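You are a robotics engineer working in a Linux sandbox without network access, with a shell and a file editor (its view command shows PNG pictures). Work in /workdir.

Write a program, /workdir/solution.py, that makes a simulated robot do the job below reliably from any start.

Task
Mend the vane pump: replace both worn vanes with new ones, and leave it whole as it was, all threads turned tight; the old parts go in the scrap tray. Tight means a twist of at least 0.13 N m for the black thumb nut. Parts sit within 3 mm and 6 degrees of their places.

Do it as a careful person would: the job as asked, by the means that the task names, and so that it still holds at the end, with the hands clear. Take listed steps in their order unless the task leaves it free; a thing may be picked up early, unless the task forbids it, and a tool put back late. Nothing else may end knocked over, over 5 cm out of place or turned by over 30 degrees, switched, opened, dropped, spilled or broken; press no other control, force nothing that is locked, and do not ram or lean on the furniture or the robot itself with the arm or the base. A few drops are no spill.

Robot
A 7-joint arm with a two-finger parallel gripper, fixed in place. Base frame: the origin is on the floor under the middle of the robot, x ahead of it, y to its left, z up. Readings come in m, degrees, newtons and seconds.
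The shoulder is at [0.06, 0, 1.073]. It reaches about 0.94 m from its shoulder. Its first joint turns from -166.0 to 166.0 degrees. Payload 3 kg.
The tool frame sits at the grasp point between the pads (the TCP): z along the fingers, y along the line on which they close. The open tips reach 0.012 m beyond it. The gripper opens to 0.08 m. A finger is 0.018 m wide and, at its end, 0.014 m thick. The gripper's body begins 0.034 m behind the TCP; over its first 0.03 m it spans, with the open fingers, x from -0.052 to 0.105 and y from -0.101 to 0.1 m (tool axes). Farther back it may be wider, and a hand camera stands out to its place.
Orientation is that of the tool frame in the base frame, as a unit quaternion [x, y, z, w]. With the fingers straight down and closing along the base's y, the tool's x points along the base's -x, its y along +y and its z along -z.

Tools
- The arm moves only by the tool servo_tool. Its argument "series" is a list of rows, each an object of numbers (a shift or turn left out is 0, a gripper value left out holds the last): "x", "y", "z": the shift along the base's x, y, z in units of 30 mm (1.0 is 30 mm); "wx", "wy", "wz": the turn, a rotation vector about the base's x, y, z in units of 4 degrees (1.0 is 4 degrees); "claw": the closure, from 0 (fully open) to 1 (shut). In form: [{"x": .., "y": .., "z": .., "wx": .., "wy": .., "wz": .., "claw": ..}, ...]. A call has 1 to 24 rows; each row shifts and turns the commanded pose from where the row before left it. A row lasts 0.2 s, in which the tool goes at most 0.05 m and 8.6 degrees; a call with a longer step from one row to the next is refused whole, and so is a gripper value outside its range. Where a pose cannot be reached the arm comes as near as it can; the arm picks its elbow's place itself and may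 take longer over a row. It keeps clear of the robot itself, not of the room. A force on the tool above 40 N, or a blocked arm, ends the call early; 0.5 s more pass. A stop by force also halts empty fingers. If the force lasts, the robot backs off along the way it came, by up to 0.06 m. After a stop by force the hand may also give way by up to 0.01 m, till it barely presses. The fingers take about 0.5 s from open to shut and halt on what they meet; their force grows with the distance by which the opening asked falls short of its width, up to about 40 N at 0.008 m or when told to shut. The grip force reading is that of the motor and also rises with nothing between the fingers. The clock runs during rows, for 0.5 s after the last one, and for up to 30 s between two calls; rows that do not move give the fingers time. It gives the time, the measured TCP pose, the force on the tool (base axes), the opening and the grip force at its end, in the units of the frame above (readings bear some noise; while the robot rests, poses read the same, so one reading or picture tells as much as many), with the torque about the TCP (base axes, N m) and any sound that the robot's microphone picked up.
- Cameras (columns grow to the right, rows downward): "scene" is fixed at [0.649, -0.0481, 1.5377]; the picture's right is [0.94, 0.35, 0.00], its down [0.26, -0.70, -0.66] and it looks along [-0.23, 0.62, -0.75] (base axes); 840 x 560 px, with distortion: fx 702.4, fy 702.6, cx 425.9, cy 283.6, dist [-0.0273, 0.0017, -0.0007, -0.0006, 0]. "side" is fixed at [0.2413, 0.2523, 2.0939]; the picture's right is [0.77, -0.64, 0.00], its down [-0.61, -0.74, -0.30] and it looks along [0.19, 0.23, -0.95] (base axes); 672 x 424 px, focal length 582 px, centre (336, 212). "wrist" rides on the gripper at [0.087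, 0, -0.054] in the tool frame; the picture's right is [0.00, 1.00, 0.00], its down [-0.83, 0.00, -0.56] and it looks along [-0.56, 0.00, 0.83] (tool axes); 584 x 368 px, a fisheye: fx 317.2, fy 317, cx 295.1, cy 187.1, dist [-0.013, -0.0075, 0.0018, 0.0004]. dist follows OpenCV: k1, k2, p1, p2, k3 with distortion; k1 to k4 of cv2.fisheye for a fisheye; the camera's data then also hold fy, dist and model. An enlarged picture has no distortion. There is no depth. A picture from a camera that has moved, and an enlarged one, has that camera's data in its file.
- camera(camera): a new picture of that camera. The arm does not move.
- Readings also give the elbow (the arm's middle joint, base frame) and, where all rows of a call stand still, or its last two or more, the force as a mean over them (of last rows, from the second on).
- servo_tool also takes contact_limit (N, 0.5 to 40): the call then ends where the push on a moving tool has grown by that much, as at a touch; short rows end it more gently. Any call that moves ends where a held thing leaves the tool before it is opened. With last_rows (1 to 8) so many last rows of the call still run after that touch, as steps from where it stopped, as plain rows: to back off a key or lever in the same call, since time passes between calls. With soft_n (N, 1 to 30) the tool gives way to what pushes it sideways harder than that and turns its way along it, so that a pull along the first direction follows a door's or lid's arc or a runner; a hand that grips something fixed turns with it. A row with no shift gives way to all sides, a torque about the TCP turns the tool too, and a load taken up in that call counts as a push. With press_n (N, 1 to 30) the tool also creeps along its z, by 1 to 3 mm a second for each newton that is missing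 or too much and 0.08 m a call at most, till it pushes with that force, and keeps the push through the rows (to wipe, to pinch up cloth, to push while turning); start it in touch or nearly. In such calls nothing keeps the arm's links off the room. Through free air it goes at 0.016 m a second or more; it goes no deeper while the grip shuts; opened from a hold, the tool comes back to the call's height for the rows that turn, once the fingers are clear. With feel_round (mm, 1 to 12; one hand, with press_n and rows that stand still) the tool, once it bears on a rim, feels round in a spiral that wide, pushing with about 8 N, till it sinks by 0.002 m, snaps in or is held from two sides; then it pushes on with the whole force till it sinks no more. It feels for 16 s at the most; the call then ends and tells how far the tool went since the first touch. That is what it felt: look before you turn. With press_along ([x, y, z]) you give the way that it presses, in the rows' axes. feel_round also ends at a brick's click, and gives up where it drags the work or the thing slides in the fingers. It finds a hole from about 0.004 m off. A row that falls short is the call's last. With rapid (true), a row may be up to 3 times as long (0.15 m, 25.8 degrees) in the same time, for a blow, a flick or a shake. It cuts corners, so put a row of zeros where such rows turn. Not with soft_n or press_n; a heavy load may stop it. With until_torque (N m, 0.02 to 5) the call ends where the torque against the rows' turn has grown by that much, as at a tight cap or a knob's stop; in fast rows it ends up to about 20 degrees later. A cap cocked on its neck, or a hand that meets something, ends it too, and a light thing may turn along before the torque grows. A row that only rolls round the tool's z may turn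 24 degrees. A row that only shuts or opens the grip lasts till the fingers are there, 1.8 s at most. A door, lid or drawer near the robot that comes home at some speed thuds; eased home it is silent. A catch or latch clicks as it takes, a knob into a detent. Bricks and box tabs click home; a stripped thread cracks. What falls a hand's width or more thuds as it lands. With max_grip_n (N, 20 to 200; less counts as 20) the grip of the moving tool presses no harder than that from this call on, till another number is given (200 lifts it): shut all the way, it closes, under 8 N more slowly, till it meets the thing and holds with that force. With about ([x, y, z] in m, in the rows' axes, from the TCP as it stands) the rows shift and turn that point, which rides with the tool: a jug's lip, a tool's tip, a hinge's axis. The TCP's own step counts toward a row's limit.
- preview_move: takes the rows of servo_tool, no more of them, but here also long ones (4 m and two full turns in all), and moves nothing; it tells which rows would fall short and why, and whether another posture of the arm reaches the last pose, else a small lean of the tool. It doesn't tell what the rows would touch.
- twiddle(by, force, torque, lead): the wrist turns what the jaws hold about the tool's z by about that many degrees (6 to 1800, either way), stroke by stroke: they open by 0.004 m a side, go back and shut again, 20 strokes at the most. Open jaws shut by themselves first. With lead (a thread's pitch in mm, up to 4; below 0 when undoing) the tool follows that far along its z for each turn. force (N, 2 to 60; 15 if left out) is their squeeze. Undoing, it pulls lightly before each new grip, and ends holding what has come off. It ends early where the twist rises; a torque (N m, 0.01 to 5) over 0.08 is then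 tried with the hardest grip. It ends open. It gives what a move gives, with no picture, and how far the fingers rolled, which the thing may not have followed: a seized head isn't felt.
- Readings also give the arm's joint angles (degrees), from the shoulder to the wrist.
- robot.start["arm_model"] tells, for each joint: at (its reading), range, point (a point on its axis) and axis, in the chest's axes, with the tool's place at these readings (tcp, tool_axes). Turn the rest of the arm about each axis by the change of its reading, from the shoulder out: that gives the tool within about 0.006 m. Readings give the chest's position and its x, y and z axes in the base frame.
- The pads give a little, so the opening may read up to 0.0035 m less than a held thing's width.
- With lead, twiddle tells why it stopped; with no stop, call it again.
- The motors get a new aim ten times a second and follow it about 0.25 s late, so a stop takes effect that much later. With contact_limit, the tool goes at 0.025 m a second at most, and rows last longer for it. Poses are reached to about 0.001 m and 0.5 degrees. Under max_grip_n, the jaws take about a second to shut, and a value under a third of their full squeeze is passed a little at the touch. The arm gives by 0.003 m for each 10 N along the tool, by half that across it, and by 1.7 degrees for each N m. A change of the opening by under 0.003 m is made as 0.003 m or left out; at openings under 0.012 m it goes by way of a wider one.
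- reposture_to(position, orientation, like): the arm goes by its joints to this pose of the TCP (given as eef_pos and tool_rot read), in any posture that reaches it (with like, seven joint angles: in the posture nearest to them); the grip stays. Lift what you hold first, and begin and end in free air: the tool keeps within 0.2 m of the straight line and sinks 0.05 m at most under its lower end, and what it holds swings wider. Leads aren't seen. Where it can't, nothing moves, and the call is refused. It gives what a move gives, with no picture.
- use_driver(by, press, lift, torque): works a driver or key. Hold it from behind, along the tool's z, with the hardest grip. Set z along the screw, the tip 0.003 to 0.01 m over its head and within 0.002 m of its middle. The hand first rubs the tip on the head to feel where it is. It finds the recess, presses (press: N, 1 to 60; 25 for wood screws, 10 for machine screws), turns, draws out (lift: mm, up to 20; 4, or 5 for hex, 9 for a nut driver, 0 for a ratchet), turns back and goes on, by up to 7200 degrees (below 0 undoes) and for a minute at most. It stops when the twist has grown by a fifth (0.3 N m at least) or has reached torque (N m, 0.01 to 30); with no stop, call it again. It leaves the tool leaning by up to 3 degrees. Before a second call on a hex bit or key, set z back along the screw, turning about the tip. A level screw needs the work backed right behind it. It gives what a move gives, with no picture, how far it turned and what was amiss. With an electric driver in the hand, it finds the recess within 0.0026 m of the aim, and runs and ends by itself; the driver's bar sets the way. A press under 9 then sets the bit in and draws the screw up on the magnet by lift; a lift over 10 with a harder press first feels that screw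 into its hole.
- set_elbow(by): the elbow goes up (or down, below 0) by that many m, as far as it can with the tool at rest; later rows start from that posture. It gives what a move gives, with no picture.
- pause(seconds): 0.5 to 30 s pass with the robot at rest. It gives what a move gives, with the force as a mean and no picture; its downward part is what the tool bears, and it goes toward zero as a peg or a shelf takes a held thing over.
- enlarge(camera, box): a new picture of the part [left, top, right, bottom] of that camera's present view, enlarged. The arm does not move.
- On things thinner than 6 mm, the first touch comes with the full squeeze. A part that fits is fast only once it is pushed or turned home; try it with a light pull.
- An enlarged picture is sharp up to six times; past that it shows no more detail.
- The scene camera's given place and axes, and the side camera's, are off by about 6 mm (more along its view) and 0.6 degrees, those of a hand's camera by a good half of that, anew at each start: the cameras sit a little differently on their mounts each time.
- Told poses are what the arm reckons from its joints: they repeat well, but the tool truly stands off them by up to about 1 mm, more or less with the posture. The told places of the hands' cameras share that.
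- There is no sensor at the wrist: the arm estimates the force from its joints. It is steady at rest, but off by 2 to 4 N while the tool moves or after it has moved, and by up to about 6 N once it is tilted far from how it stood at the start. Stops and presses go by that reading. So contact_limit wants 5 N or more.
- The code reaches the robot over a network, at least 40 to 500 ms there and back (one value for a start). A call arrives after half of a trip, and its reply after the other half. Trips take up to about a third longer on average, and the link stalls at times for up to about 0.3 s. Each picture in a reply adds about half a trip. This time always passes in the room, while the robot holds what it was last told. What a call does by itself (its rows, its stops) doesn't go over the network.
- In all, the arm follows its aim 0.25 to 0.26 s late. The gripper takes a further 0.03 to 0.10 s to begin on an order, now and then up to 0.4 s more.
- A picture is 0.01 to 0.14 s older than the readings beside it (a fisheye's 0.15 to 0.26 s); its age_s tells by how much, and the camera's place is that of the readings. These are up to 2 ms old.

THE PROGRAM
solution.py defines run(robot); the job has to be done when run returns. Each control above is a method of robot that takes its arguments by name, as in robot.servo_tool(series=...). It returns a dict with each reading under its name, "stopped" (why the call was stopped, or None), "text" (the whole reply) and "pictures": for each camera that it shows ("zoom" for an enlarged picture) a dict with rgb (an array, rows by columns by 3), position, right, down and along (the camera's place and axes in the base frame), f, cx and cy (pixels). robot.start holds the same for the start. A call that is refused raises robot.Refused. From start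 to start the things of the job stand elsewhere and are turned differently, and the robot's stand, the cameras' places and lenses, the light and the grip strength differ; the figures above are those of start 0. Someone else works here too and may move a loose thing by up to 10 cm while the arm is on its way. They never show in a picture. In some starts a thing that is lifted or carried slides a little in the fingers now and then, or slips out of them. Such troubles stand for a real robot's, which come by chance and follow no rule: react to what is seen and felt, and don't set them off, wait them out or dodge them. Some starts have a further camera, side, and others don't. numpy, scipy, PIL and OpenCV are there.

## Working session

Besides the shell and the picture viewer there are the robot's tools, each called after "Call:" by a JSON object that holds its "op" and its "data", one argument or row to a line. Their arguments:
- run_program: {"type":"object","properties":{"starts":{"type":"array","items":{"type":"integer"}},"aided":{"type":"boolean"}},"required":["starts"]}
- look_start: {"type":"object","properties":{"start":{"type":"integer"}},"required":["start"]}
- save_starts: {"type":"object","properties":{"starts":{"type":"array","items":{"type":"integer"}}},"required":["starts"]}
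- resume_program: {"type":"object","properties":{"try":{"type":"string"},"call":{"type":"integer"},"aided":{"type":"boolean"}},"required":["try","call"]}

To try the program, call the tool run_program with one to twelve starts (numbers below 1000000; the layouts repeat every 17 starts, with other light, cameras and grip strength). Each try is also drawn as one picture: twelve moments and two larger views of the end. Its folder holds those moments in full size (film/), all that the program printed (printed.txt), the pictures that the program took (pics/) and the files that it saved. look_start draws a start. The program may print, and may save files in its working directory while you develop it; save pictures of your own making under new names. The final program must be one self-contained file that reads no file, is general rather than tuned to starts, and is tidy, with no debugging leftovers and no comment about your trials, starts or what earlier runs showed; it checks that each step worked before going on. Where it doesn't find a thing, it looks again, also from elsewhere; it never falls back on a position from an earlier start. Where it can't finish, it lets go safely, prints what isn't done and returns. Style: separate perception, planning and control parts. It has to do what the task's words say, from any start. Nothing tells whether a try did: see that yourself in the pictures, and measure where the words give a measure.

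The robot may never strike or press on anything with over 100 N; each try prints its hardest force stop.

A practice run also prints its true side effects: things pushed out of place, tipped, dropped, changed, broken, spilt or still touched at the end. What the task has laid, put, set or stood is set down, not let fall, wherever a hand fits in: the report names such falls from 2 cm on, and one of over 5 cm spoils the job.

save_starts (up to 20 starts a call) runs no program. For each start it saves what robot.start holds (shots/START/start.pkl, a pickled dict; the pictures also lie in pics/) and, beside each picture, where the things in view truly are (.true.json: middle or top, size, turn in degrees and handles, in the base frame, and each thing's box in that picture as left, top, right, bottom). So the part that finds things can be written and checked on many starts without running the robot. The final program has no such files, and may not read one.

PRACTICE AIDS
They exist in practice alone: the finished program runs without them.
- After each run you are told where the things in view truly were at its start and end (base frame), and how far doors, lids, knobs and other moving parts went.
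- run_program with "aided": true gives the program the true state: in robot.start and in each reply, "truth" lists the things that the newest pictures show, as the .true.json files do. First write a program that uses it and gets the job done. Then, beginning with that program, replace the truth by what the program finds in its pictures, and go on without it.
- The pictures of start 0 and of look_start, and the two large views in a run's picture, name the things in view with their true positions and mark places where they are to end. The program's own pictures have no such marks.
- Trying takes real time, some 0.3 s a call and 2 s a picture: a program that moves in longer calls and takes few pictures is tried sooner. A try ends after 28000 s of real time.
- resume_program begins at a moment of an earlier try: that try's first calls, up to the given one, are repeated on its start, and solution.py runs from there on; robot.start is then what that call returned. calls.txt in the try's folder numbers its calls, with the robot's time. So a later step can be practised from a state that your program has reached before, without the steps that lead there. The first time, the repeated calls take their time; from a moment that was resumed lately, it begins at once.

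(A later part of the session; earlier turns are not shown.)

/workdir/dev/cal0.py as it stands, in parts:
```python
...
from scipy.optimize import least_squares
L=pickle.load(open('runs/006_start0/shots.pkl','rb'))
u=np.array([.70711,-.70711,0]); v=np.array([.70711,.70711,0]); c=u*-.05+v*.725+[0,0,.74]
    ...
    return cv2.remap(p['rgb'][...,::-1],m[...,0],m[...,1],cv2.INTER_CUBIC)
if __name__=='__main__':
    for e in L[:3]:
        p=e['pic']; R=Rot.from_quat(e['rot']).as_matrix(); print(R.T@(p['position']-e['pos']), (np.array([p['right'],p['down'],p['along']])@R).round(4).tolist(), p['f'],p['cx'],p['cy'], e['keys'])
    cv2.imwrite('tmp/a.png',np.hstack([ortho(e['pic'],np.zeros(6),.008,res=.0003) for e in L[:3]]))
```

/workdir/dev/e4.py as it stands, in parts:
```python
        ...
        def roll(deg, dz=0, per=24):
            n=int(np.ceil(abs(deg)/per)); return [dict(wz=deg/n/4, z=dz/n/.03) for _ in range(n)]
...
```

```bash
cd /workdir; mkdir -p src; cat > src/10_geometry.py <<'EOF'
# ======================================================================================
# Geometry: poses are 4 x 4 matrices, lengths are in mm and angles in degrees
# ======================================================================================

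X, Y, Z = np.eye(3)


def pose(position=(0, 0, 0), rotation=None):
    matrix = np.eye(4)
    matrix[:3, 3] = position
    if rotation is not None:
        matrix[:3, :3] = rotation
    return matrix


def turn(axis, degrees):
    return Rotation.from_rotvec(np.asarray(axis, float) * degrees, degrees=True).as_matrix()


def nudge(values):
    """The pose of a shift (three values) and a rotation vector (three more)."""
    return pose(values[:3], turn(values[3:], 1.0))


def flat(x, y, z, yaw=0.0):
    return pose((x, y, z), turn(Z, yaw))


def shifted(frame, shift):
    return pose(shift) @ frame


def inverse(frame):
    return pose(-frame[:3, :3].T @ frame[:3, 3], frame[:3, :3].T)


def apply(frame, points):
    return np.asarray(points, float) @ frame[:3, :3].T + frame[:3, 3]


def place(frame):
    return frame[:3, 3].copy()


def unit(vector):
    return vector / np.maximum(np.linalg.norm(vector, axis=-1, keepdims=True), 1e-9)


def heading(vector):
    return float(np.degrees(np.arctan2(vector[1], vector[0])))


def wrap(degrees, period=360.0):
    return (degrees + period / 2) % period - period / 2


def angle_between(a, b):
    return float(np.degrees(np.arccos(np.clip(unit(a) @ unit(b), -1, 1))))


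def difference(target, source):
    """The shift and the rotation vector that take source to target."""
    rotation = Rotation.from_matrix(target[:3, :3] @ source[:3, :3].T)
    return place(target) - place(source), rotation.as_rotvec(degrees=True)


def swing(a, b):
    """The smallest rotation that takes direction a to direction b."""
    return turn(unit(np.cross(a, b)), angle_between(a, b))


def fingers_down(position, yaw):
    """The tool pointing down, with its x axis (the camera's side) towards the heading yaw."""
    return pose(position, turn(Z, yaw) @ np.diag([1.0, -1.0, -1.0]))


# Plane figures are functions that give a point's signed distance from the outline.

def circle(x, y, radius):
    return lambda p: np.hypot(p[..., 0] - x, p[..., 1] - y) - radius


def box(x0, x1, y0, y1):
    return lambda p: np.maximum(np.maximum(x0 - p[..., 0], p[..., 0] - x1),
                                np.maximum(y0 - p[..., 1], p[..., 1] - y1))


def hull(points):
    sides = ConvexHull(np.asarray(points, float)).equations
    return lambda p: (p @ sides[:, :2].T + sides[:, 2]).max(axis=-1)


def arc(x, y, radius, count=36):
    angles = np.linspace(0, 2 * np.pi, count, endpoint=False)
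    return [(x + radius * np.cos(a), y + radius * np.sin(a)) for a in angles]


def union(*figures):
    return lambda p: np.min([figure(p) for figure in figures], axis=0)


def common(*figures):
    return lambda p: np.max([figure(p) for figure in figures], axis=0)


def cut(figure, *holes):
    return lambda p: np.max([figure(p)] + [-hole(p) for hole in holes], axis=0)


class Prism:
    """A plane figure drawn out from height z0 to z1; rims names the edges that show."""

    def __init__(self, figure, z0, z1, rims="top bottom sides", spacing=1.5):
        self.figure, self.z0, self.z1, self.rims, self.spacing = figure, z0, z1, rims, spacing
        coarse = self._grid(np.array([-110.0, -110.0]), np.array([110.0, 110.0]), 1.0)
        near = coarse[figure(coarse) < 1.0]
        low, high = near.min(axis=0) - 1.0, near.max(axis=0) + 1.0
        step = 0.2 if (high - low).max() < 60 else 0.4
        grid = self._grid(low, high, step)
        contours = cv2.findContours((figure(grid) < 0).astype(np.uint8), cv2.RETR_LIST, cv2.CHAIN_APPROX_NONE)[0]
        self.loops = [self._snap(grid[c[:, 0, 1], c[:, 0, 0]]) for c in contours]
        self.stride = max(1, round(spacing / step))
        outline = np.vstack([points for points, _ in self.loops])
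        self.low, self.high = np.append(outline.min(axis=0), z0), np.append(outline.max(axis=0), z1)

    @staticmethod
    def _grid(low, high, step):
        return np.stack(np.meshgrid(np.arange(low[0], high[0], step), np.arange(low[1], high[1], step)), -1)

    def _snap(self, points):
        for _ in range(3):
            normals = unit(np.stack([self.figure(points + d) - self.figure(points - d) for d in 0.01 * np.eye(2)], -1))
            points = points - normals * self.figure(points)[:, None]
        return points, normals

    def distance(self, points):
        height = points[..., 2]
        return np.maximum(self.figure(points[..., :2]), np.maximum(self.z0 - height, height - self.z1))

    def rim_samples(self):
        """Points on the upper and lower rims, with their tangents and outward directions."""
        samples = [np.zeros((0, 9))]
        for points, normals in self.loops:
            p, n = points[self.stride // 2::self.stride], normals[self.stride // 2::self.stride]
            one = np.ones(len(p))
            for name, height, side in (("top", self.z1, 1), ("bottom", self.z0, -1)):
                if name in self.rims:
                    samples.append(np.column_stack([p, height * one, -n[:, 1], n[:, 0], 0 * one, n, side * one]))
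        return np.vstack(samples)

    def side_samples(self, eye):
        """The same for the lines along which the walls turn away from the eye."""
        samples = [np.zeros((0, 9))]
        if "sides" in self.rims:
            heights = np.arange(self.z0 + self.spacing / 2, self.z1, self.spacing)
            for points, normals in self.loops:
                facing = np.sum(normals * (eye[:2] - points), axis=1) > 0
                for i in np.flatnonzero(facing != np.roll(facing, 1)):
                    middle, outward = (points[i] + points[i - 1]) / 2, unit(normals[i] + normals[i - 1])
                    samples.append(np.array([[*middle, z, 0, 0, 1, *outward, 0] for z in heights]).reshape(-1, 9))
        return np.vstack(samples)

    def blocks(self, starts, ends):
        """Which of the straight lines from starts to ends pass through the prism."""
        rays = ends - starts
        safe = np.where(np.abs(rays) < 1e-9, 1e-9, rays)
        a, b = (self.low - starts) / safe, (self.high - starts) / safe
        enter = np.maximum(np.minimum(a, b).max(axis=1), 0.0)
        leave = np.minimum(np.maximum(a, b).min(axis=1), 1.0)
        hit = enter < leave
        if hit.any():
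            along = enter[hit, None] + (leave - enter)[hit, None] * np.linspace(0.01, 0.99, 14)
            inside = self.figure(starts[hit, None, :2] + along[..., None] * rays[hit, None, :2]) < 0
            hit[hit] = inside.any(axis=1)
        return hit


class Shape:
    """A rigid thing made of prisms."""

    def __init__(self, *prisms):
        self.prisms = prisms
        rims = np.vstack([prism.rim_samples() for prism in prisms])
        beside = rims[:, :3] + rims[:, 6:] * [0.3, 0.3, -0.3]
        self.rims = rims[self.distance(beside) > 0]
        self.hull = np.vstack([np.column_stack([points[::4], np.full(len(points[::4]), z)])
                               for prism in prisms for points, _ in prism.loops for z in (prism.z0, prism.z1)])
        self.hull = self.hull[ConvexHull(self.hull).vertices]
        self.middle = (self.hull.min(axis=0) + self.hull.max(axis=0)) / 2

    def distance(self, points):
        return np.min([prism.distance(points) for prism in self.prisms], axis=0)

    def blocks(self, starts, ends):
        hit = np.zeros(len(starts), bool)
        for prism in self.prisms:
            hit[~hit] = prism.blocks(starts[~hit], ends[~hit])
        return hit

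    def edges(self, eye):
        """Points on the edges that an eye (in the shape's frame) sees: place, tangent, and a point just off it."""
        samples = np.vstack([self.rims] + [prism.side_samples(eye) for prism in self.prisms])
        points, tangents, outward = samples[:, :3], samples[:, 3:6], samples[:, 6:].copy()
        sight = eye - points
        faces = (np.sum(outward[:, :2] * sight[:, :2], axis=1) > 0) | (outward[:, 2] * sight[:, 2] >= 0)
        resting = self.distance(points + outward * 0.3) < 0
        outward[resting, 2] *= -1
        off = points + outward * 0.3
        seen = faces & ~self.blocks(off, np.broadcast_to(eye, off.shape))
        return points[seen], tangents[seen], off[seen]
EOF
cat > src/00_head.py <<'EOF'
"""Mends the vane pump: takes it apart, swaps the two worn vanes for new ones and builds it up again."""

import cv2
import numpy as np
from scipy.optimize import least_squares
from scipy.spatial import ConvexHull
from scipy.spatial.transform import Rotation

EOF
cat > dev/fitcore.py <<'EOF'
class View:
    def __init__(self, picture, frame):
        self.frame = frame
        self.f, self.centre = picture["f"], np.array([picture["cx"], picture["cy"]])
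        self.rgb = picture['rgb']
        self.size = np.array(self.rgb.shape[1::-1])
        self.tone = cv2.GaussianBlur(np.sqrt(self.rgb.astype(np.float32) + 4.0), (0, 0), 0.9)
    def project(self, q):
        return self.f * q[..., :2] / np.maximum(q[..., 2:], 1.0) + self.centre
    def find_edges(self, px, normal, reach):
        steps = np.arange(-reach - 1.5, reach + 1.51, 0.5)
        tangent = normal[:, ::-1] * [1, -1]
        prof = 0
        for s in (-2.4, -1.2, 0, 1.2, 2.4):
            m = (px[:, None] + normal[:, None] * steps[None, :, None] + tangent[:, None] * s).astype(np.float32)
            prof = prof + cv2.remap(self.tone, m[..., 0], m[..., 1], cv2.INTER_LINEAR, borderMode=cv2.BORDER_REPLICATE) / 5
        g = np.linalg.norm(prof[:, 3:] - prof[:, :-3], axis=2) / 1.5
        at = (steps[3:] + steps[:-3]) / 2
        peak = (g[:, 1:-1] >= g[:, :-2]) & (g[:, 1:-1] > g[:, 2:])
        s = g[:, 1:-1]
        score = peak * s / (s + 0.25) * np.exp(-0.5 * (at[1:-1] / (0.7 * reach)) ** 2)
        k = score.argmax(axis=1); i = np.arange(len(px))
        a, b, c = g[i, k], g[i, k + 1], g[i, k + 2]
        off = at[k + 1] + 0.5 * np.clip(0.5 * (a - c) / np.minimum(a - 2 * b + c, -1e-6), -.5, .5)
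        return off, b * peak[i, k]
EOF
cat > dev/lib.py <<'EOF'
import sys,pickle,json
for f in ('src/00_head.py','src/10_geometry.py','dev/fitcore.py'): exec(open('/workdir/'+f).read())
np.set_printoptions(suppress=True,linewidth=200,precision=3)
A0=np.array([[0,1,0],[-.8269,0,-.5624],[-.5624,0,.8269]]); A0=Rotation.from_matrix(A0).as_matrix()
MOUNT=pose([86.5,0,-53.0],A0.T)
def tool_of(e):
    p=e['pic']; A=Rotation.from_matrix(np.array([p['right'],p['down'],p['along']]).T).as_matrix()
    return pose(np.array(e['pos'])*1e3, A@A0)
def overlay(view, cam, items, scale=1, occl=()):
    im=cv2.resize(view.rgb[...,::-1],None,fx=scale,fy=scale,interpolation=cv2.INTER_CUBIC).copy()
    for sh,T in items:
        eye=apply(inverse(T),place(cam)); p,t,o=sh.edges(eye); o=apply(T,o); keep=np.ones(len(p),bool)
        for s2,T2 in list(items)+list(occl):
            if T2 is not T: keep&=~s2.blocks(apply(inverse(T2),o),np.broadcast_to(apply(inverse(T2),place(cam)),o.shape))
        for q in view.project(apply(inverse(cam)@T,p[keep])):
            cv2.circle(im,tuple(int(round(x)) for x in ((q+.5)*scale-.5)*8),8,(0,0,255),-1,cv2.LINE_AA,3)
    return im
EOF
cat > dev/cal1.py <<'EOF'
exec(open('/workdir/dev/lib.py').read())
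D0=dict(pu=75,pv0=-78,pv1=58,pz=6,dr=56,dz=16,su=67,sv0=-70,sv1=50,sr=4.8,sz=8.5,lu=35,lv0=-75,lv1=-64,
  rv=-11.5,rr=14,rz=45.6,slot=2.3,shr=4,shz=56,sht=3,stu=42,str=3,stz=68,stt=2.1,vu0=4.3,vu1=21.3,vz=45.2,vt=2)
def build(d):
    globals().update({'_'+k:v for k,v in d.items()})
    scr=union(*[circle(a*_su,b,_sr) for a in(-1,1) for b in(_sv0,_sv1)])
    return Shape(Prism(box(-_pu,_pu,_pv0,_pv1),0,_pz,'top',3),Prism(circle(0,0,_dr),_pz,_dz,'top',3),
      *[Prism(circle(a*_su,b,_sr),_pz,_sz,'top',1) for a in(-1,1) for b in(_sv0,_sv1)],
      Prism(box(-_lu,_lu,_lv0,_lv1),_pz,_pz+.4,'top'),
      Prism(cut(circle(0,_rv,_rr),box(-20,20,_rv-_slot,_rv+_slot)),_dz,_rz),Prism(circle(0,_rv,_shr),_dz,_shz-1,'top sides',1),Prism(circle(0,_rv,_sht),_shz-1,_shz,'top',1),
      *[Prism(circle(a*_stu,0,_str),_dz,_stz-1,'sides',1) for a in(-1,1)],*[Prism(circle(a*_stu,0,_stt),_stz-1,_stz,'top',1) for a in(-1,1)],
      Prism(box(_vu0,_vu1,_rv-_vt,_rv+_vt),_dz,_vz),Prism(box(-_vu1,-_vu0,_rv-_vt,_rv+_vt),_dz,_vz))
if __name__=='__main__':
    L=pickle.load(open('runs/006_start0/shots.pkl','rb'))
    u=np.array([.70711,-.70711,0]); v=np.array([.70711,.70711,0]); T=flat(*(u*-50+v*725+[0,0,740]),-45)
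    import time;t=time.time(); S=build(D0); print(time.time()-t)
    ims=[overlay(View(e['pic'],None),tool_of(e)@MOUNT,[(S,T)]) for e in L[34:40]]; print(time.time()-t)
    cv2.imwrite('tmp/a.png',np.vstack([np.hstack(ims[:3]),np.hstack(ims[3:])]))
EOF
python3 dev/cal1.py
```

```text
0.03167438507080078
0.14257121086120605
```

View /workdir/tmp/a.png

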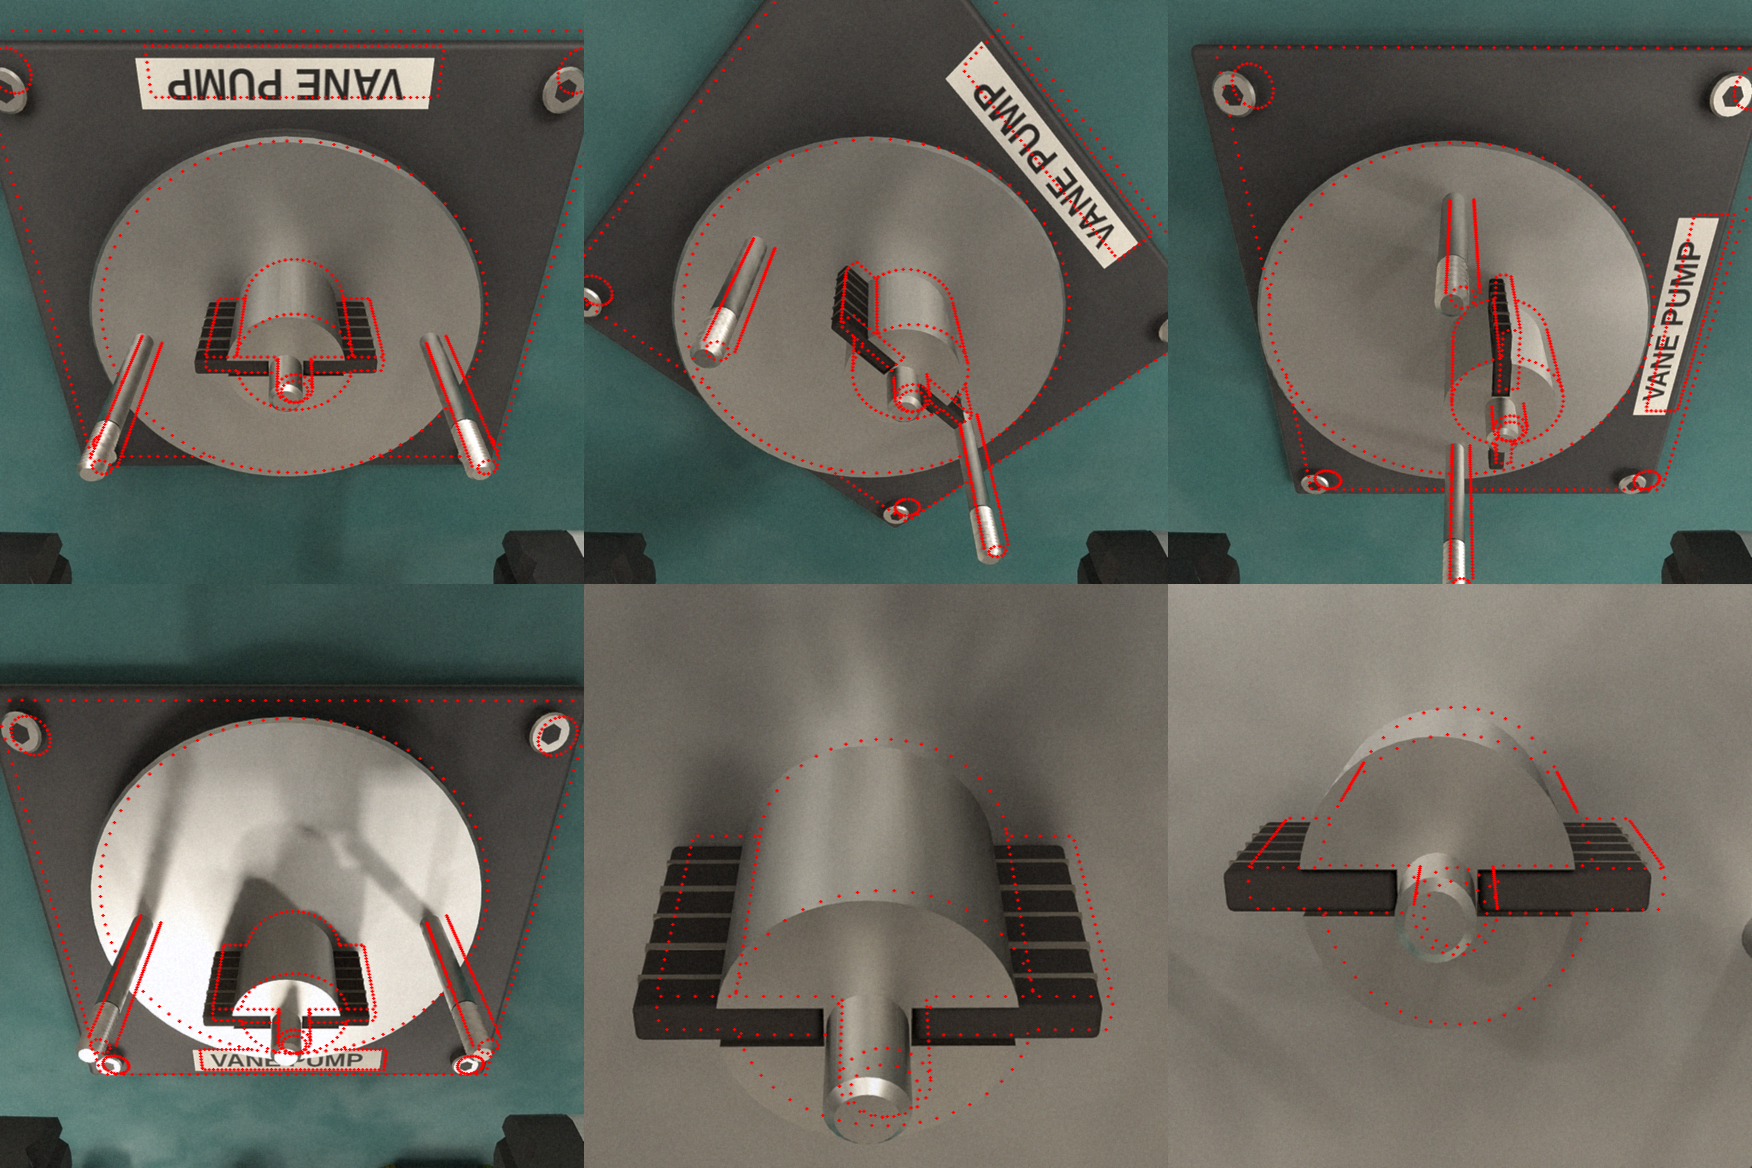

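```bash
cd /workdir; cat > dev/measure.py <<'EOF'
exec(open('/workdir/dev/lib.py').read())
U_=np.array([.70711,-.70711,0]); V_=np.array([.70711,.70711,0])
class Dm(dict):
    __getattr__=dict.__getitem__
def owner(S,p):
    k=np.array([np.abs(pr.figure(p[:,:2]))+np.maximum(0,np.maximum(pr.z0-p[:,2],p[:,2]-pr.z1)) for pr in S.prisms]).argmin(0)
    return k
def moved(S,S2,p,k):
    q=p.copy()
    for i,(a,b) in enumerate(zip(S.prisms,S2.prisms)):
        m=k==i
        if not m.any(): continue
        xy=p[m,:2]; n=unit(np.stack([a.figure(xy+d)-a.figure(xy-d) for d in .01*np.eye(2)],-1))
        q[m,:2]=xy-n*(b.figure(xy)-a.figure(xy))[:,None]
        q[m,2]=b.z0+(p[m,2]-a.z0)/(a.z1-a.z0)*(b.z1-b.z0)
    return q
def measure(builders,dims,free,obs,state,sig,reaches,verbose=True):
    """obs: list of dict(view, items=[(shape name, fn(state)->pose in camera frame)]), state: dict name->array"""
    keys=list(state); x0=np.concatenate([state[k] for k in keys]); idx=np.cumsum([0]+[len(state[k]) for k in keys])
    sg=np.concatenate([np.broadcast_to(sig[k],len(state[k])) for k in keys]); x=x0.copy(); d0=Dm(dims); dims=Dm(dims)
    un=lambda x:{k:x[idx[i]:idx[i+1]] for i,k in enumerate(keys)}
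    for reach in reaches:
        S={n:b(dims) for n,b in builders.items()}
        S2={f:{n:b(Dm(dims,**{f:dims[f]+.05})) for n,b in builders.items()} for f in free}
        J=[];r=[];W=[]
        for o in obs:
            vw=o['view']; Ts=[fn(un(x)) for n,fn in o['items']]
            for (n,fn),T in zip(o['items'],Ts):
                if n.startswith('_'): continue
                p,t,off=S[n].edges(place(inverse(T))); keep=np.ones(len(p),bool); off=apply(T,off)
                for (n2,_),T2 in zip(o['items'],Ts):
                    if T2 is not T: keep&=~S[n2].blocks(apply(inverse(T2),off),np.broadcast_to(place(inverse(T2)),off.shape))
                px=vw.project(apply(T,p)); keep&=(px>4).all(1)&(px<vw.size-5).all(1)
                p,t,px=p[keep],t[keep],px[keep]
                if not len(p): continue
                tp=unit(vw.project(apply(T,p+.1*t))-px); nr=tp[:,::-1]*[-1,1]
                e,s=vw.find_edges(px,nr,reach)
                w=s/(s+.15)*(s>.05)/np.sqrt(1+(e/(.2*reach+.3))**2)
                j=np.zeros((len(p),len(x)+len(free)))
                for i in range(len(x)):
                    xx=x.copy(); xx[i]+=.01; T3=fn(un(xx))
                    if not np.array_equal(T3,T): j[:,i]=((vw.project(apply(T3,p))-px)*nr).sum(1)/.01
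                k=owner(S[n],p)
                for i,f in enumerate(free): j[:,len(x)+i]=((vw.project(apply(T,moved(S[n],S2[f][n],p,k)))-px)*nr).sum(1)/.05
                J.append(j);r.append(e);W.append(w)
        J=np.vstack(J);r=np.concatenate(r);W=np.concatenate(W)/1.5
        P=np.diag(np.concatenate([1/sg,np.full(len(free),1/3.)])); pr=P@np.concatenate([x0-x,[d0[f]-dims[f] for f in free]])
        A=np.vstack([J*W[:,None],P]); dx=np.linalg.lstsq(A,np.concatenate([r*W,pr]),rcond=None)[0]
        x+=dx[:len(x)]
        for i,f in enumerate(free): dims[f]+=dx[len(x)+i]
        if verbose: print(reach,len(r),'med',np.median(np.abs(r[W>.1])).round(2))
    sd=np.sqrt(np.diag(np.linalg.inv(A.T@A)))[len(x):]
    print(', '.join(f'{f}={dims[f]:.2f}({s:.2f})' for f,s in zip(free,sd)))
    return dims,un(x)
def show(builders,dims,obs,st,cols=3,out='tmp/a.png',scale=1):
    S={n:b(dims) for n,b in builders.items()}
    ims=[overlay(o['view'],np.eye(4),[(S[n],fn(st)) for n,fn in o['items'] if not n.startswith('_')],scale,occl=[(S[n],fn(st)) for n,fn in o['items'] if n.startswith('_')]) for o in obs]
    while len(ims)%cols: ims.append(ims[0]*0)
    cv2.imwrite(out,np.vstack([np.hstack(ims[k:k+cols]) for k in range(0,len(ims),cols)]))
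EOF
cat > dev/cal2.py <<'EOF'
exec(open('/workdir/dev/measure.py').read())
D=dict(pu=75,pv0=-78,pv1=58,pz=6,dr=56,dz=16,su=67,sv0=-70,sv1=50,sr=4.8,sz=8.5,hx=2.2,lu=35,lv0=-75,lv1=-64,
  rv=-11.5,rr=14,rz=45.6,slot=2.3,shr=4,shz=56,sht=3,stu=42,sr1=2.6,str=3,stz=68,stt=2.1,vu0=4.3,vu1=21.3,vz=45.2,vt=2,thz=53)
def pump(d):
    return Shape(Prism(box(-d.pu,d.pu,d.pv0,d.pv1),0,d.pz,'top',3),Prism(circle(0,0,d.dr),d.pz,d.dz,'top',3),
      *[Prism(cut(circle(a*d.su,b,d.sr),circle(a*d.su,b,d.hx)),d.pz,d.sz,'top',1) for a in(-1,1) for b in(d.sv0,d.sv1)],
      Prism(box(-d.lu,d.lu,d.lv0,d.lv1),d.pz,d.pz+.4,'top'),
      Prism(cut(circle(0,d.rv,d.rr),box(-20,20,d.rv-d.slot,d.rv+d.slot)),d.dz,d.rz),Prism(circle(0,d.rv,d.shr),d.dz,d.shz-1,'top sides',1),Prism(circle(0,d.rv,d.sht),d.shz-1,d.shz,'top',1),
      *[Prism(circle(a*d.stu,0,d.sr1),d.dz,d.thz,'sides',1) for a in(-1,1)],
      *[Prism(circle(a*d.stu,0,d.str),d.thz,d.stz-1,'sides bottom',1) for a in(-1,1)],*[Prism(circle(a*d.stu,0,d.stt),d.stz-1,d.stz,'top',1) for a in(-1,1)],
      Prism(box(d.vu0,d.vu1,d.rv-d.vt,d.rv+d.vt),d.dz,d.vz),Prism(box(-d.vu1,-d.vu0,d.rv-d.vt,d.rv+d.vt),d.dz,d.vz))
obs=[];state={};sig={}
for s,cu,cv_ in ((0,-50,725),(9,0,575)):
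    L=pickle.load(open(f'runs/006_start{s}/shots.pkl','rb'))
    T0=flat(*(U_*cu+V_*cv_+[0,0,740]),-45)
    state[f'm{s}']=np.zeros(6); sig[f'm{s}']=[3,3,3,.4,.4,.4]; state[f'p{s}']=np.zeros(4); sig[f'p{s}']=[1,1,.5,.1]
    for i,e in enumerate(L):
        if not e['name'].startswith('rotor'): continue
        k=f'v{s}_{i}'; state[k]=np.zeros(6); sig[k]=[.3,.3,.3,.05,.05,.05]
        fn=lambda st,tool=tool_of(e),k=k,s=s,T0=T0: inverse(tool@nudge(st[k])@pose(st[f'm{s}'][:3])@MOUNT@nudge([0,0,0,*st[f'm{s}'][3:]]))@T0@flat(*st[f'p{s}'])
        obs.append(dict(view=View(e['pic'],None),items=[('pump',fn)]))
B=dict(pump=pump)
d,st=measure(B,D,[],obs,state,sig,[30,30,20,20,12,12,8],False)
state0=state
for k in st: print(k,st[k]) if k[0]!='v' else 0
state={k:(st[k] if k[0]=='m' else state0[k]) for k in st}
d,st=measure(B,D,[f for f in D if f not in('dz',)],obs,state,sig,[10,10,8,8,6,6,4,4,3,3])
for k in st: print(k,st[k])
show(B,d,obs[:6],st); pickle.dump((dict(d),st),open('tmp/cal2.pkl','wb'))
EOF
time python3 dev/cal2.py
```

```text
m0 [ 0.421  1.127  2.153 -0.192  0.395  0.1  ]
p0 [-0.109 -0.071  0.067 -0.003]
m9 [ 0.318 -0.701 -2.981 -0.237  0.049  0.036]
p9 [ 0.093  0.098 -0.091 -0.002]
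10 8412 med 1.24
10 8652 med 0.76
8 8482 med 0.58
8 8575 med 0.53
6 8644 med 0.5
6 8653 med 0.45
4 8663 med 0.39
4 8654 med 0.36
3 8641 med 0.34
3 8588 med 0.32
pu=75.58(0.13), pv0=-75.69(0.13), pv1=59.69(0.12), pz=4.49(0.08), dr=55.70(0.09), su=66.69(0.12), sv0=-68.57(0.14), sv1=51.10(0.10), sr=4.41(0.03), sz=7.60(0.09), hx=2.25(0.04), lu=35.16(0.09), lv0=-74.92(0.12), lv1=-63.32(0.11), rv=-11.52(0.02), rr=13.96(0.03), rz=45.29(0.08), slot=2.23(0.02), shr=3.79(0.01), shz=57.50(0.09), sht=2.77(0.02), stu=41.79(0.07), sr1=2.94(0.02), str=2.96(0.02), stz=68.04(0.12), stt=2.00(0.04), vu0=4.10(0.05), vu1=21.50(0.05), vz=44.57(0.08), vt=1.93(0.02), thz=54.05(0.11)
m0 [-0.359  1.593  2.412  0.099  0.19   0.075]
p0 [-0.119 -0.089  0.008  0.009]
v0_34 [-0.243  0.073  0.004 -0.057 -0.035  0.031]
v0_35 [ 0.126  0.182 -0.122  0.016  0.007 -0.045]
v0_36 [-0.129  0.162  0.352  0.06   0.009 -0.005]
v0_37 [ 0.192 -0.08   0.046  0.021 -0.015 -0.004]
v0_38 [-0.16  -0.314  0.016 -0.03   0.003  0.016]
v0_39 [ 0.206 -0.019 -0.292 -0.007  0.036  0.009]
m9 [-0.662 -0.191 -3.133  0.038 -0.162 -0.123]
p9 [ 0.093  0.065 -0.005 -0.004]
v9_34 [ 0.037 -0.072  0.083 -0.017 -0.002  0.043]
v9_35 [-0.002  0.025  0.135 -0.017  0.013 -0.035]
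v9_36 [-0.166  0.035  0.105  0.043  0.013 -0.025]
v9_37 [ 0.102  0.061 -0.243  0.02  -0.066 -0.023]
v9_38 [-0.052 -0.092  0.259 -0.03  -0.007  0.025]
v9_39 [ 0.072  0.047 -0.341  0.005  0.053  0.015]
real	0m17.745s
user	0m19.146s
sys	0m0.371s
```

View /workdir/tmp/a.png

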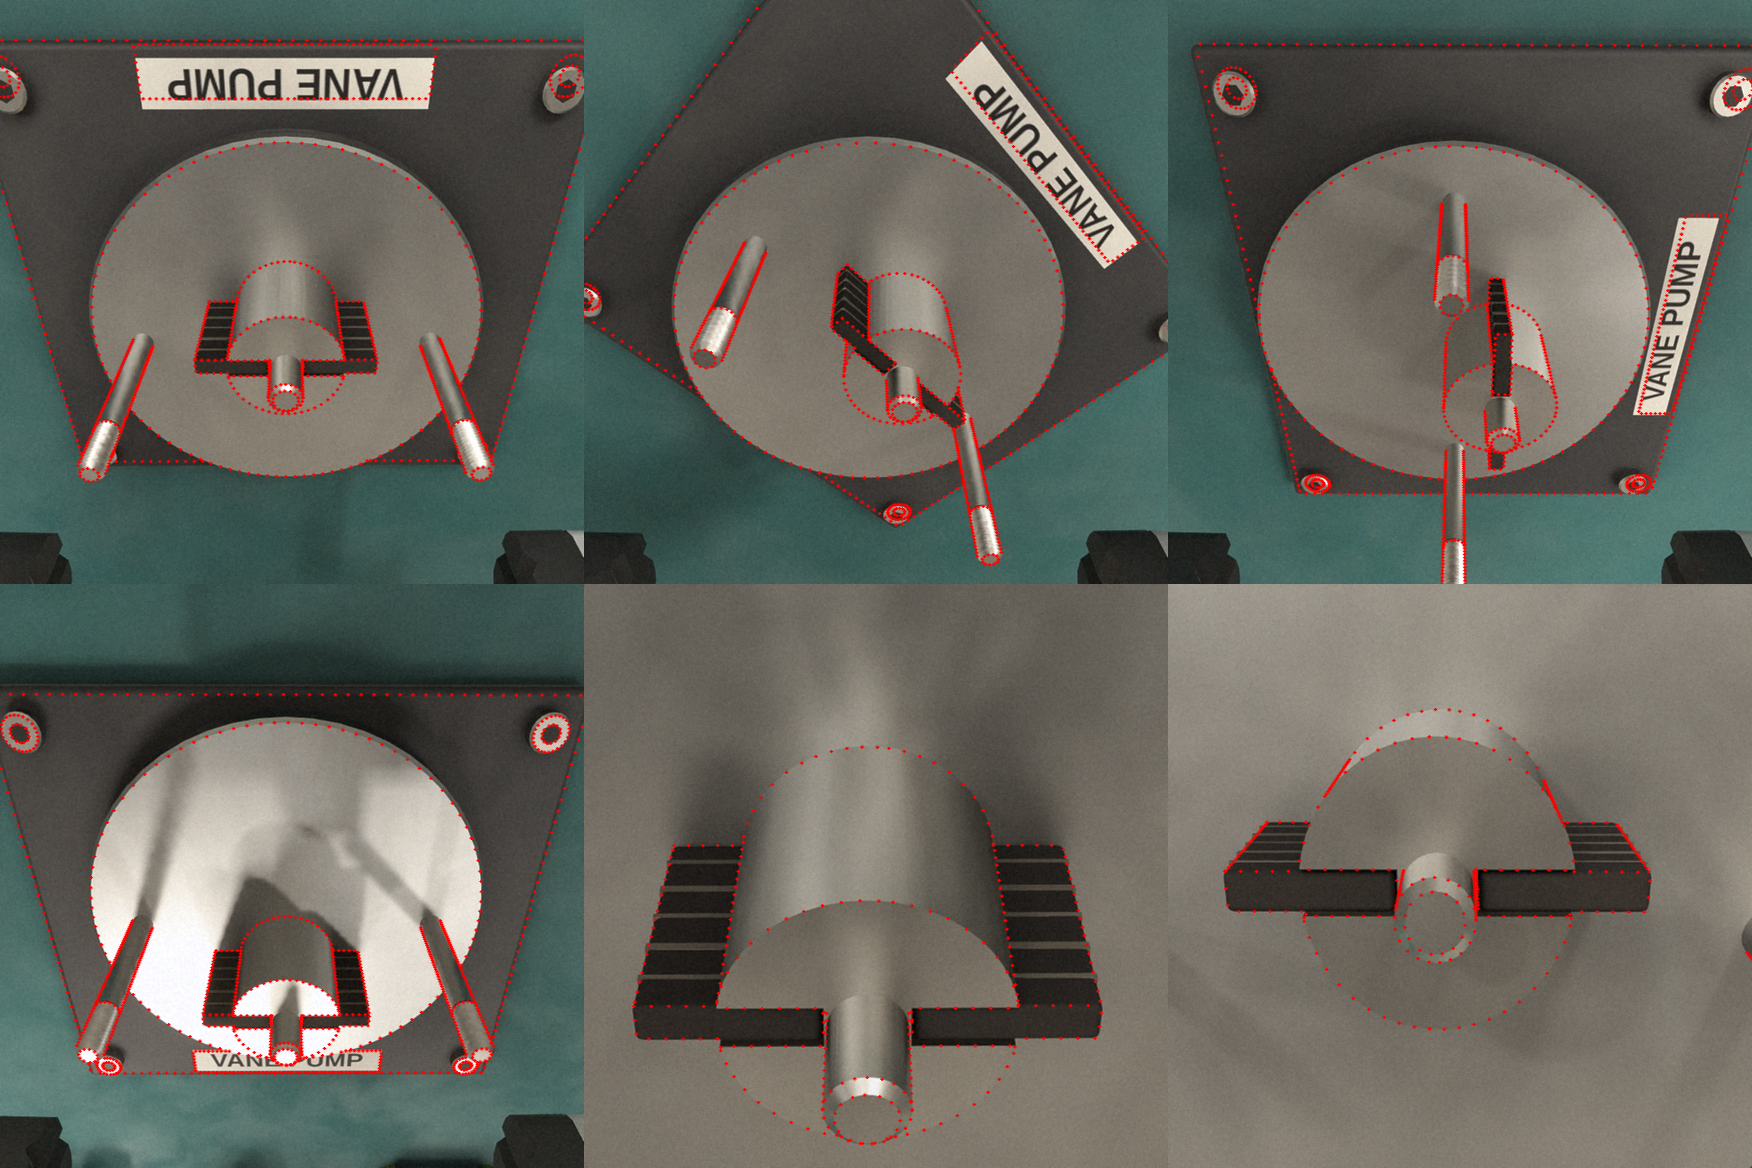

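```bash
cd /workdir; cat > dev/cal3.py <<'EOF'
exec(open('/workdir/dev/measure.py').read())
D=dict(pu=75,pv0=-75,pv1=59,pz=5,dr=56,dz=16,su=67,sv0=-67,sv1=51,sr=4.5,sz=8,hx=2.2,lu=35,lv0=-72,lv1=-61,
  rv=-11.5,rr=14,rz=45.6,slot=2.25,shr=3.8,shz=57.8,sht=2.8,stu=42,str=3,stz=68.3,stt=2.0,vu0=4.2,vu1=21.5,vz=44.8,vt=2,thz=54.2,
  Ro=32,Ri=26,Rf=29.5,Re=9,Rn=6.5,Rh=3.3,RH=30, Ch=3.3,CH=8,Cb=9.5,Cbt=8.5,Cbz=18,
  Bu=22,Bv=23,Bt=2,BH=14,Be=9,Bh=3.3,Bw=23, Nr=11,Nb=6.5,Nz=14,NH=24,Nh=3,
  fx=9,fz1=12,fz0=-8,fp=9,ft=14)
def base(d):
    return Shape(Prism(box(-d.pu,d.pu,d.pv0,d.pv1),0,d.pz,'top',3),Prism(circle(0,0,d.dr),d.pz,d.dz,'top',3),
      *[Prism(cut(circle(a*d.su,b,d.sr),circle(a*d.su,b,d.hx)),d.pz,d.sz,'top',1) for a in(-1,1) for b in(d.sv0,d.sv1)],
      Prism(box(-d.lu,d.lu,d.lv0,d.lv1),d.pz,d.pz+.4,'top'),
      Prism(cut(circle(0,d.rv,d.rr),box(-20,20,d.rv-d.slot,d.rv+d.slot)),d.dz,d.rz),Prism(circle(0,d.rv,d.shr),d.dz,d.shz-1,'top sides',1),Prism(circle(0,d.rv,d.sht),d.shz-1,d.shz,'top',1),
      *[Prism(circle(a*d.stu,0,d.str),d.dz,d.stz-1,'sides',1) for a in(-1,1)],*[Prism(circle(a*d.stu,0,d.stt),d.stz-1,d.stz,'top',1) for a in(-1,1)])
def vanes(d): return Shape(Prism(box(d.vu0,d.vu1,d.rv-d.vt,d.rv+d.vt),d.dz,d.vz),Prism(box(-d.vu1,-d.vu0,d.rv-d.vt,d.rv+d.vt),d.dz,d.vz))
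def outline(d): return union(common(circle(0,0,d.Ro),box(-60,60,-d.Rf,d.Rf)),box(-d.stu,d.stu,-d.Rn,d.Rn),circle(d.stu,0,d.Re),circle(-d.stu,0,d.Re))
def ring(d): return Shape(Prism(cut(outline(d),circle(0,0,d.Ri),circle(d.stu,0,d.Rh),circle(-d.stu,0,d.Rh)),0,d.RH))
def cover(d): return Shape(Prism(cut(outline(d),circle(d.stu,0,d.Ch),circle(-d.stu,0,d.Ch)),0,d.CH),Prism(circle(0,d.rv,d.Cb),d.CH,d.Cbz-1,'sides bottom'),Prism(circle(0,d.rv,d.Cbt),d.Cbz-1,d.Cbz,'top'))
def baffle(d):
    P=[]
    for a in(-1,1):
        P.append(Prism(cut(hull(arc(a*d.stu,0,d.Be)+[(a*d.Bu,-d.Bw),(a*d.Bu,d.Bw)]),circle(a*d.stu,0,d.Bh)),0,d.Bt))
        P.append(Prism(box(*sorted((a*d.Bu,a*(d.Bu-d.Bt))),-d.Bv,d.Bv),0,d.BH-d.Bt,'sides'))
    return Shape(*P,Prism(box(-d.Bu,d.Bu,-d.Bv,d.Bv),d.BH-d.Bt,d.BH,'top sides'))
def nut(d): return Shape(Prism(cut(circle(0,0,d.Nb),circle(0,0,d.Nh)),0,d.Nz,spacing=1),Prism(cut(circle(0,0,d.Nr),circle(0,0,d.Nh)),d.Nz,d.NH,spacing=1))
def finger(d): return Shape(Prism(box(-d.fx,d.fx,0,d.ft),d.fz0,d.fz1,''))
def slant(d): return Shape(Prism(hull([(9,-6),(15,-6),(27,-40),(14,-40)]),-10.5,10.5,''))
B=dict(base=base,vanes=vanes,ring=ring,cover=cover,baffle=baffle,nut=nut,_finger=finger,_slant=slant)
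SL=pose([0,0,0],np.array([[0,0,1],[1,0,0],[0,1,0.]]))
obs=[];state={};sig={}
st0=pickle.load(open('tmp/cal2.pkl','rb'))[1]
for s,cu,cv_ in ((0,-50,725),(9,0,575)):
    L=pickle.load(open(f'runs/006_start{s}/shots.pkl','rb'))
    T0=flat(*(U_*cu+V_*cv_+[0,0,740]),-45)
    state[f'm{s}']=st0[f'm{s}']; sig[f'm{s}']=[3,3,3,.4,.4,.4]; state[f'p{s}']=np.zeros(4); sig[f'p{s}']=[1,1,.5,.1]
    for i,e in enumerate(L):
        m=re.match(r'(rotor|whole|baffle|cover|ring|baffle_table|cover_table|ring_table)(\d+|_close|_top)$',e['name']) if (re:=__import__('re')) else 0
        if not m: continue
        k=f'v{s}_{i}'; state[k]=np.zeros(6); sig[k]=[.3,.3,.3,.05,.05,.05]
        ct=lambda st,s=s: inverse(pose(st[f'm{s}'][:3])@MOUNT@nudge([0,0,0,*st[f'm{s}'][3:]]))
        fn=lambda st,tool=tool_of(e),k=k,s=s,T0=T0,ct=ct: ct(st)@inverse(tool@nudge(st[k]))@T0@flat(*st[f'p{s}'])
        at=lambda T,fn=fn: (lambda st: fn(st)@T)
        g=m.group(1); items=[]
        if 'table' in g:
            n=g[:-6]; U,V=dict(baffle=(70,-165),cover=(200,-165),ring=(190,-50))[n]; kk=f'o{s}{n}'; state[kk]=np.zeros(4); sig[kk]=[2,2,.3,1]
            items=[(n,lambda st,fn=fn,kk=kk,U=U,V=V: fn(st)@flat(U,V,0)@flat(*st[kk]))]
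        else:
            items=[('base',fn)]; lv=['rotor','ring','cover','baffle','whole'].index(g)
            if lv<2: items.append(('vanes',at(np.eye(4))))
            for j,(n,z) in enumerate((('ring',16),('cover',46),('baffle',54))):
                if lv>j:
                    kk=f'a{s}{n}'; state[kk]=np.zeros(4); sig[kk]=[.1,.1,.1,.1]
                    items.append((n,lambda st,fn=fn,kk=kk,z=z: fn(st)@flat(0,0,z)@flat(*st[kk])))
            if lv==4: items+=[('nut',at(flat(a*42,0,56))) for a in(-1,1)]
        for a in (0,180):
            F=flat(0,0,0,a)@pose([0,e['gap']*500,0])
            items+=[('_finger',lambda st,F=F,ct=ct: ct(st)@F),('_slant',lambda st,F=F,ct=ct: ct(st)@F@SL)]
        obs.append(dict(view=View(e['pic'],None),items=items,name=e['name']))
if __name__=='__main__':
    free=[f for f in D if f not in('dz','fx','fz1','fz0','fp','ft')]
    d,st=measure(B,D,free,obs,state,sig,[12,10,8,6,5,4,3,3])
    for k in st: print(k,st[k]) if k[0]!='v' else 0
    print(np.std([st[k] for k in st if k[0]=='v'],axis=0))
    pickle.dump((dict(d),st),open('tmp/cal3.pkl','wb'))
    show(B,d,[obs[i] for i in (0,4,6,7,12,13,18,19,21)],st)
EOF
time python3 dev/cal3.py
```

```text
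12 39522 med 1.1
10 39487 med 0.45
8 39722 med 0.37
6 39781 med 0.33
5 40056 med 0.3
4 40153 med 0.29
3 40090 med 0.28
3 40147 med 0.28
pu=74.97(0.05), pv0=-75.04(0.05), pv1=60.45(0.05), pz=6.68(0.04), dr=56.73(0.03), su=65.72(0.04), sv0=-65.87(0.04), sv1=51.78(0.04), sr=4.63(0.01), sz=10.57(0.04), hx=2.21(0.02), lu=34.93(0.03), lv0=-72.31(0.04), lv1=-61.22(0.04), rv=-11.50(0.02), rr=13.97(0.01), rz=46.32(0.05), slot=2.22(0.02), shr=3.79(0.01), shz=58.56(0.05), sht=2.76(0.02), stu=41.83(0.02), str=2.96(0.01), stz=69.08(0.06), stt=1.98(0.02), vu0=4.18(0.03), vu1=21.51(0.02), vz=45.62(0.06), vt=1.93(0.02), thz=54.20(3.00), Ro=31.90(0.02), Ri=25.84(0.02), Rf=29.55(0.02), Re=8.95(0.01), Rn=7.05(0.02), Rh=3.09(0.03), RH=30.30(0.06), Ch=3.10(0.03), CH=8.23(0.05), Cb=9.85(0.03), Cbt=9.06(0.03), Cbz=18.37(0.07), Bu=21.86(0.02), Bv=22.85(0.02), Bt=2.66(0.07), BH=13.84(0.07), Be=9.04(0.02), Bh=3.39(0.03), Bw=23.61(0.04), Nr=10.95(0.02), Nb=7.39(0.07), Nz=15.40(0.12), NH=24.41(0.08), Nh=3.24(0.04)
m0 [-0.32   1.51   1.243  0.187  0.212  0.074]
p0 [-0.042 -0.204 -0.036  0.004]
a0ring [-0.028  0.025  0.2    0.003]
a0cover [-0.051  0.022  0.341  0.002]
a0baffle [-0.061  0.012  0.313  0.009]
o0baffle [-0.381 -0.084  0.317  0.028]
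o0cover [-0.332  0.003  0.42  -0.013]
o0ring [ 0.324  0.115  0.319 -0.057]
m9 [-0.663 -0.262 -4.036  0.051 -0.111 -0.121]
p9 [ 0.023  0.033 -0.031  0.003]
a9ring [-0.039 -0.023  0.226  0.011]
a9cover [-0.044 -0.025  0.358  0.013]
a9baffle [-0.043 -0.026  0.33   0.024]
o9baffle [ 0.438 -0.496  0.329  0.003]
o9cover [ 0.107 -0.039  0.326 -0.04 ]
o9ring [ 1.089  0.65   0.199 -0.016]
[0.121 0.104 0.16  0.02  0.029 0.029]
real	1m51.763s
user	1m51.387s
sys	0m3.718s
```

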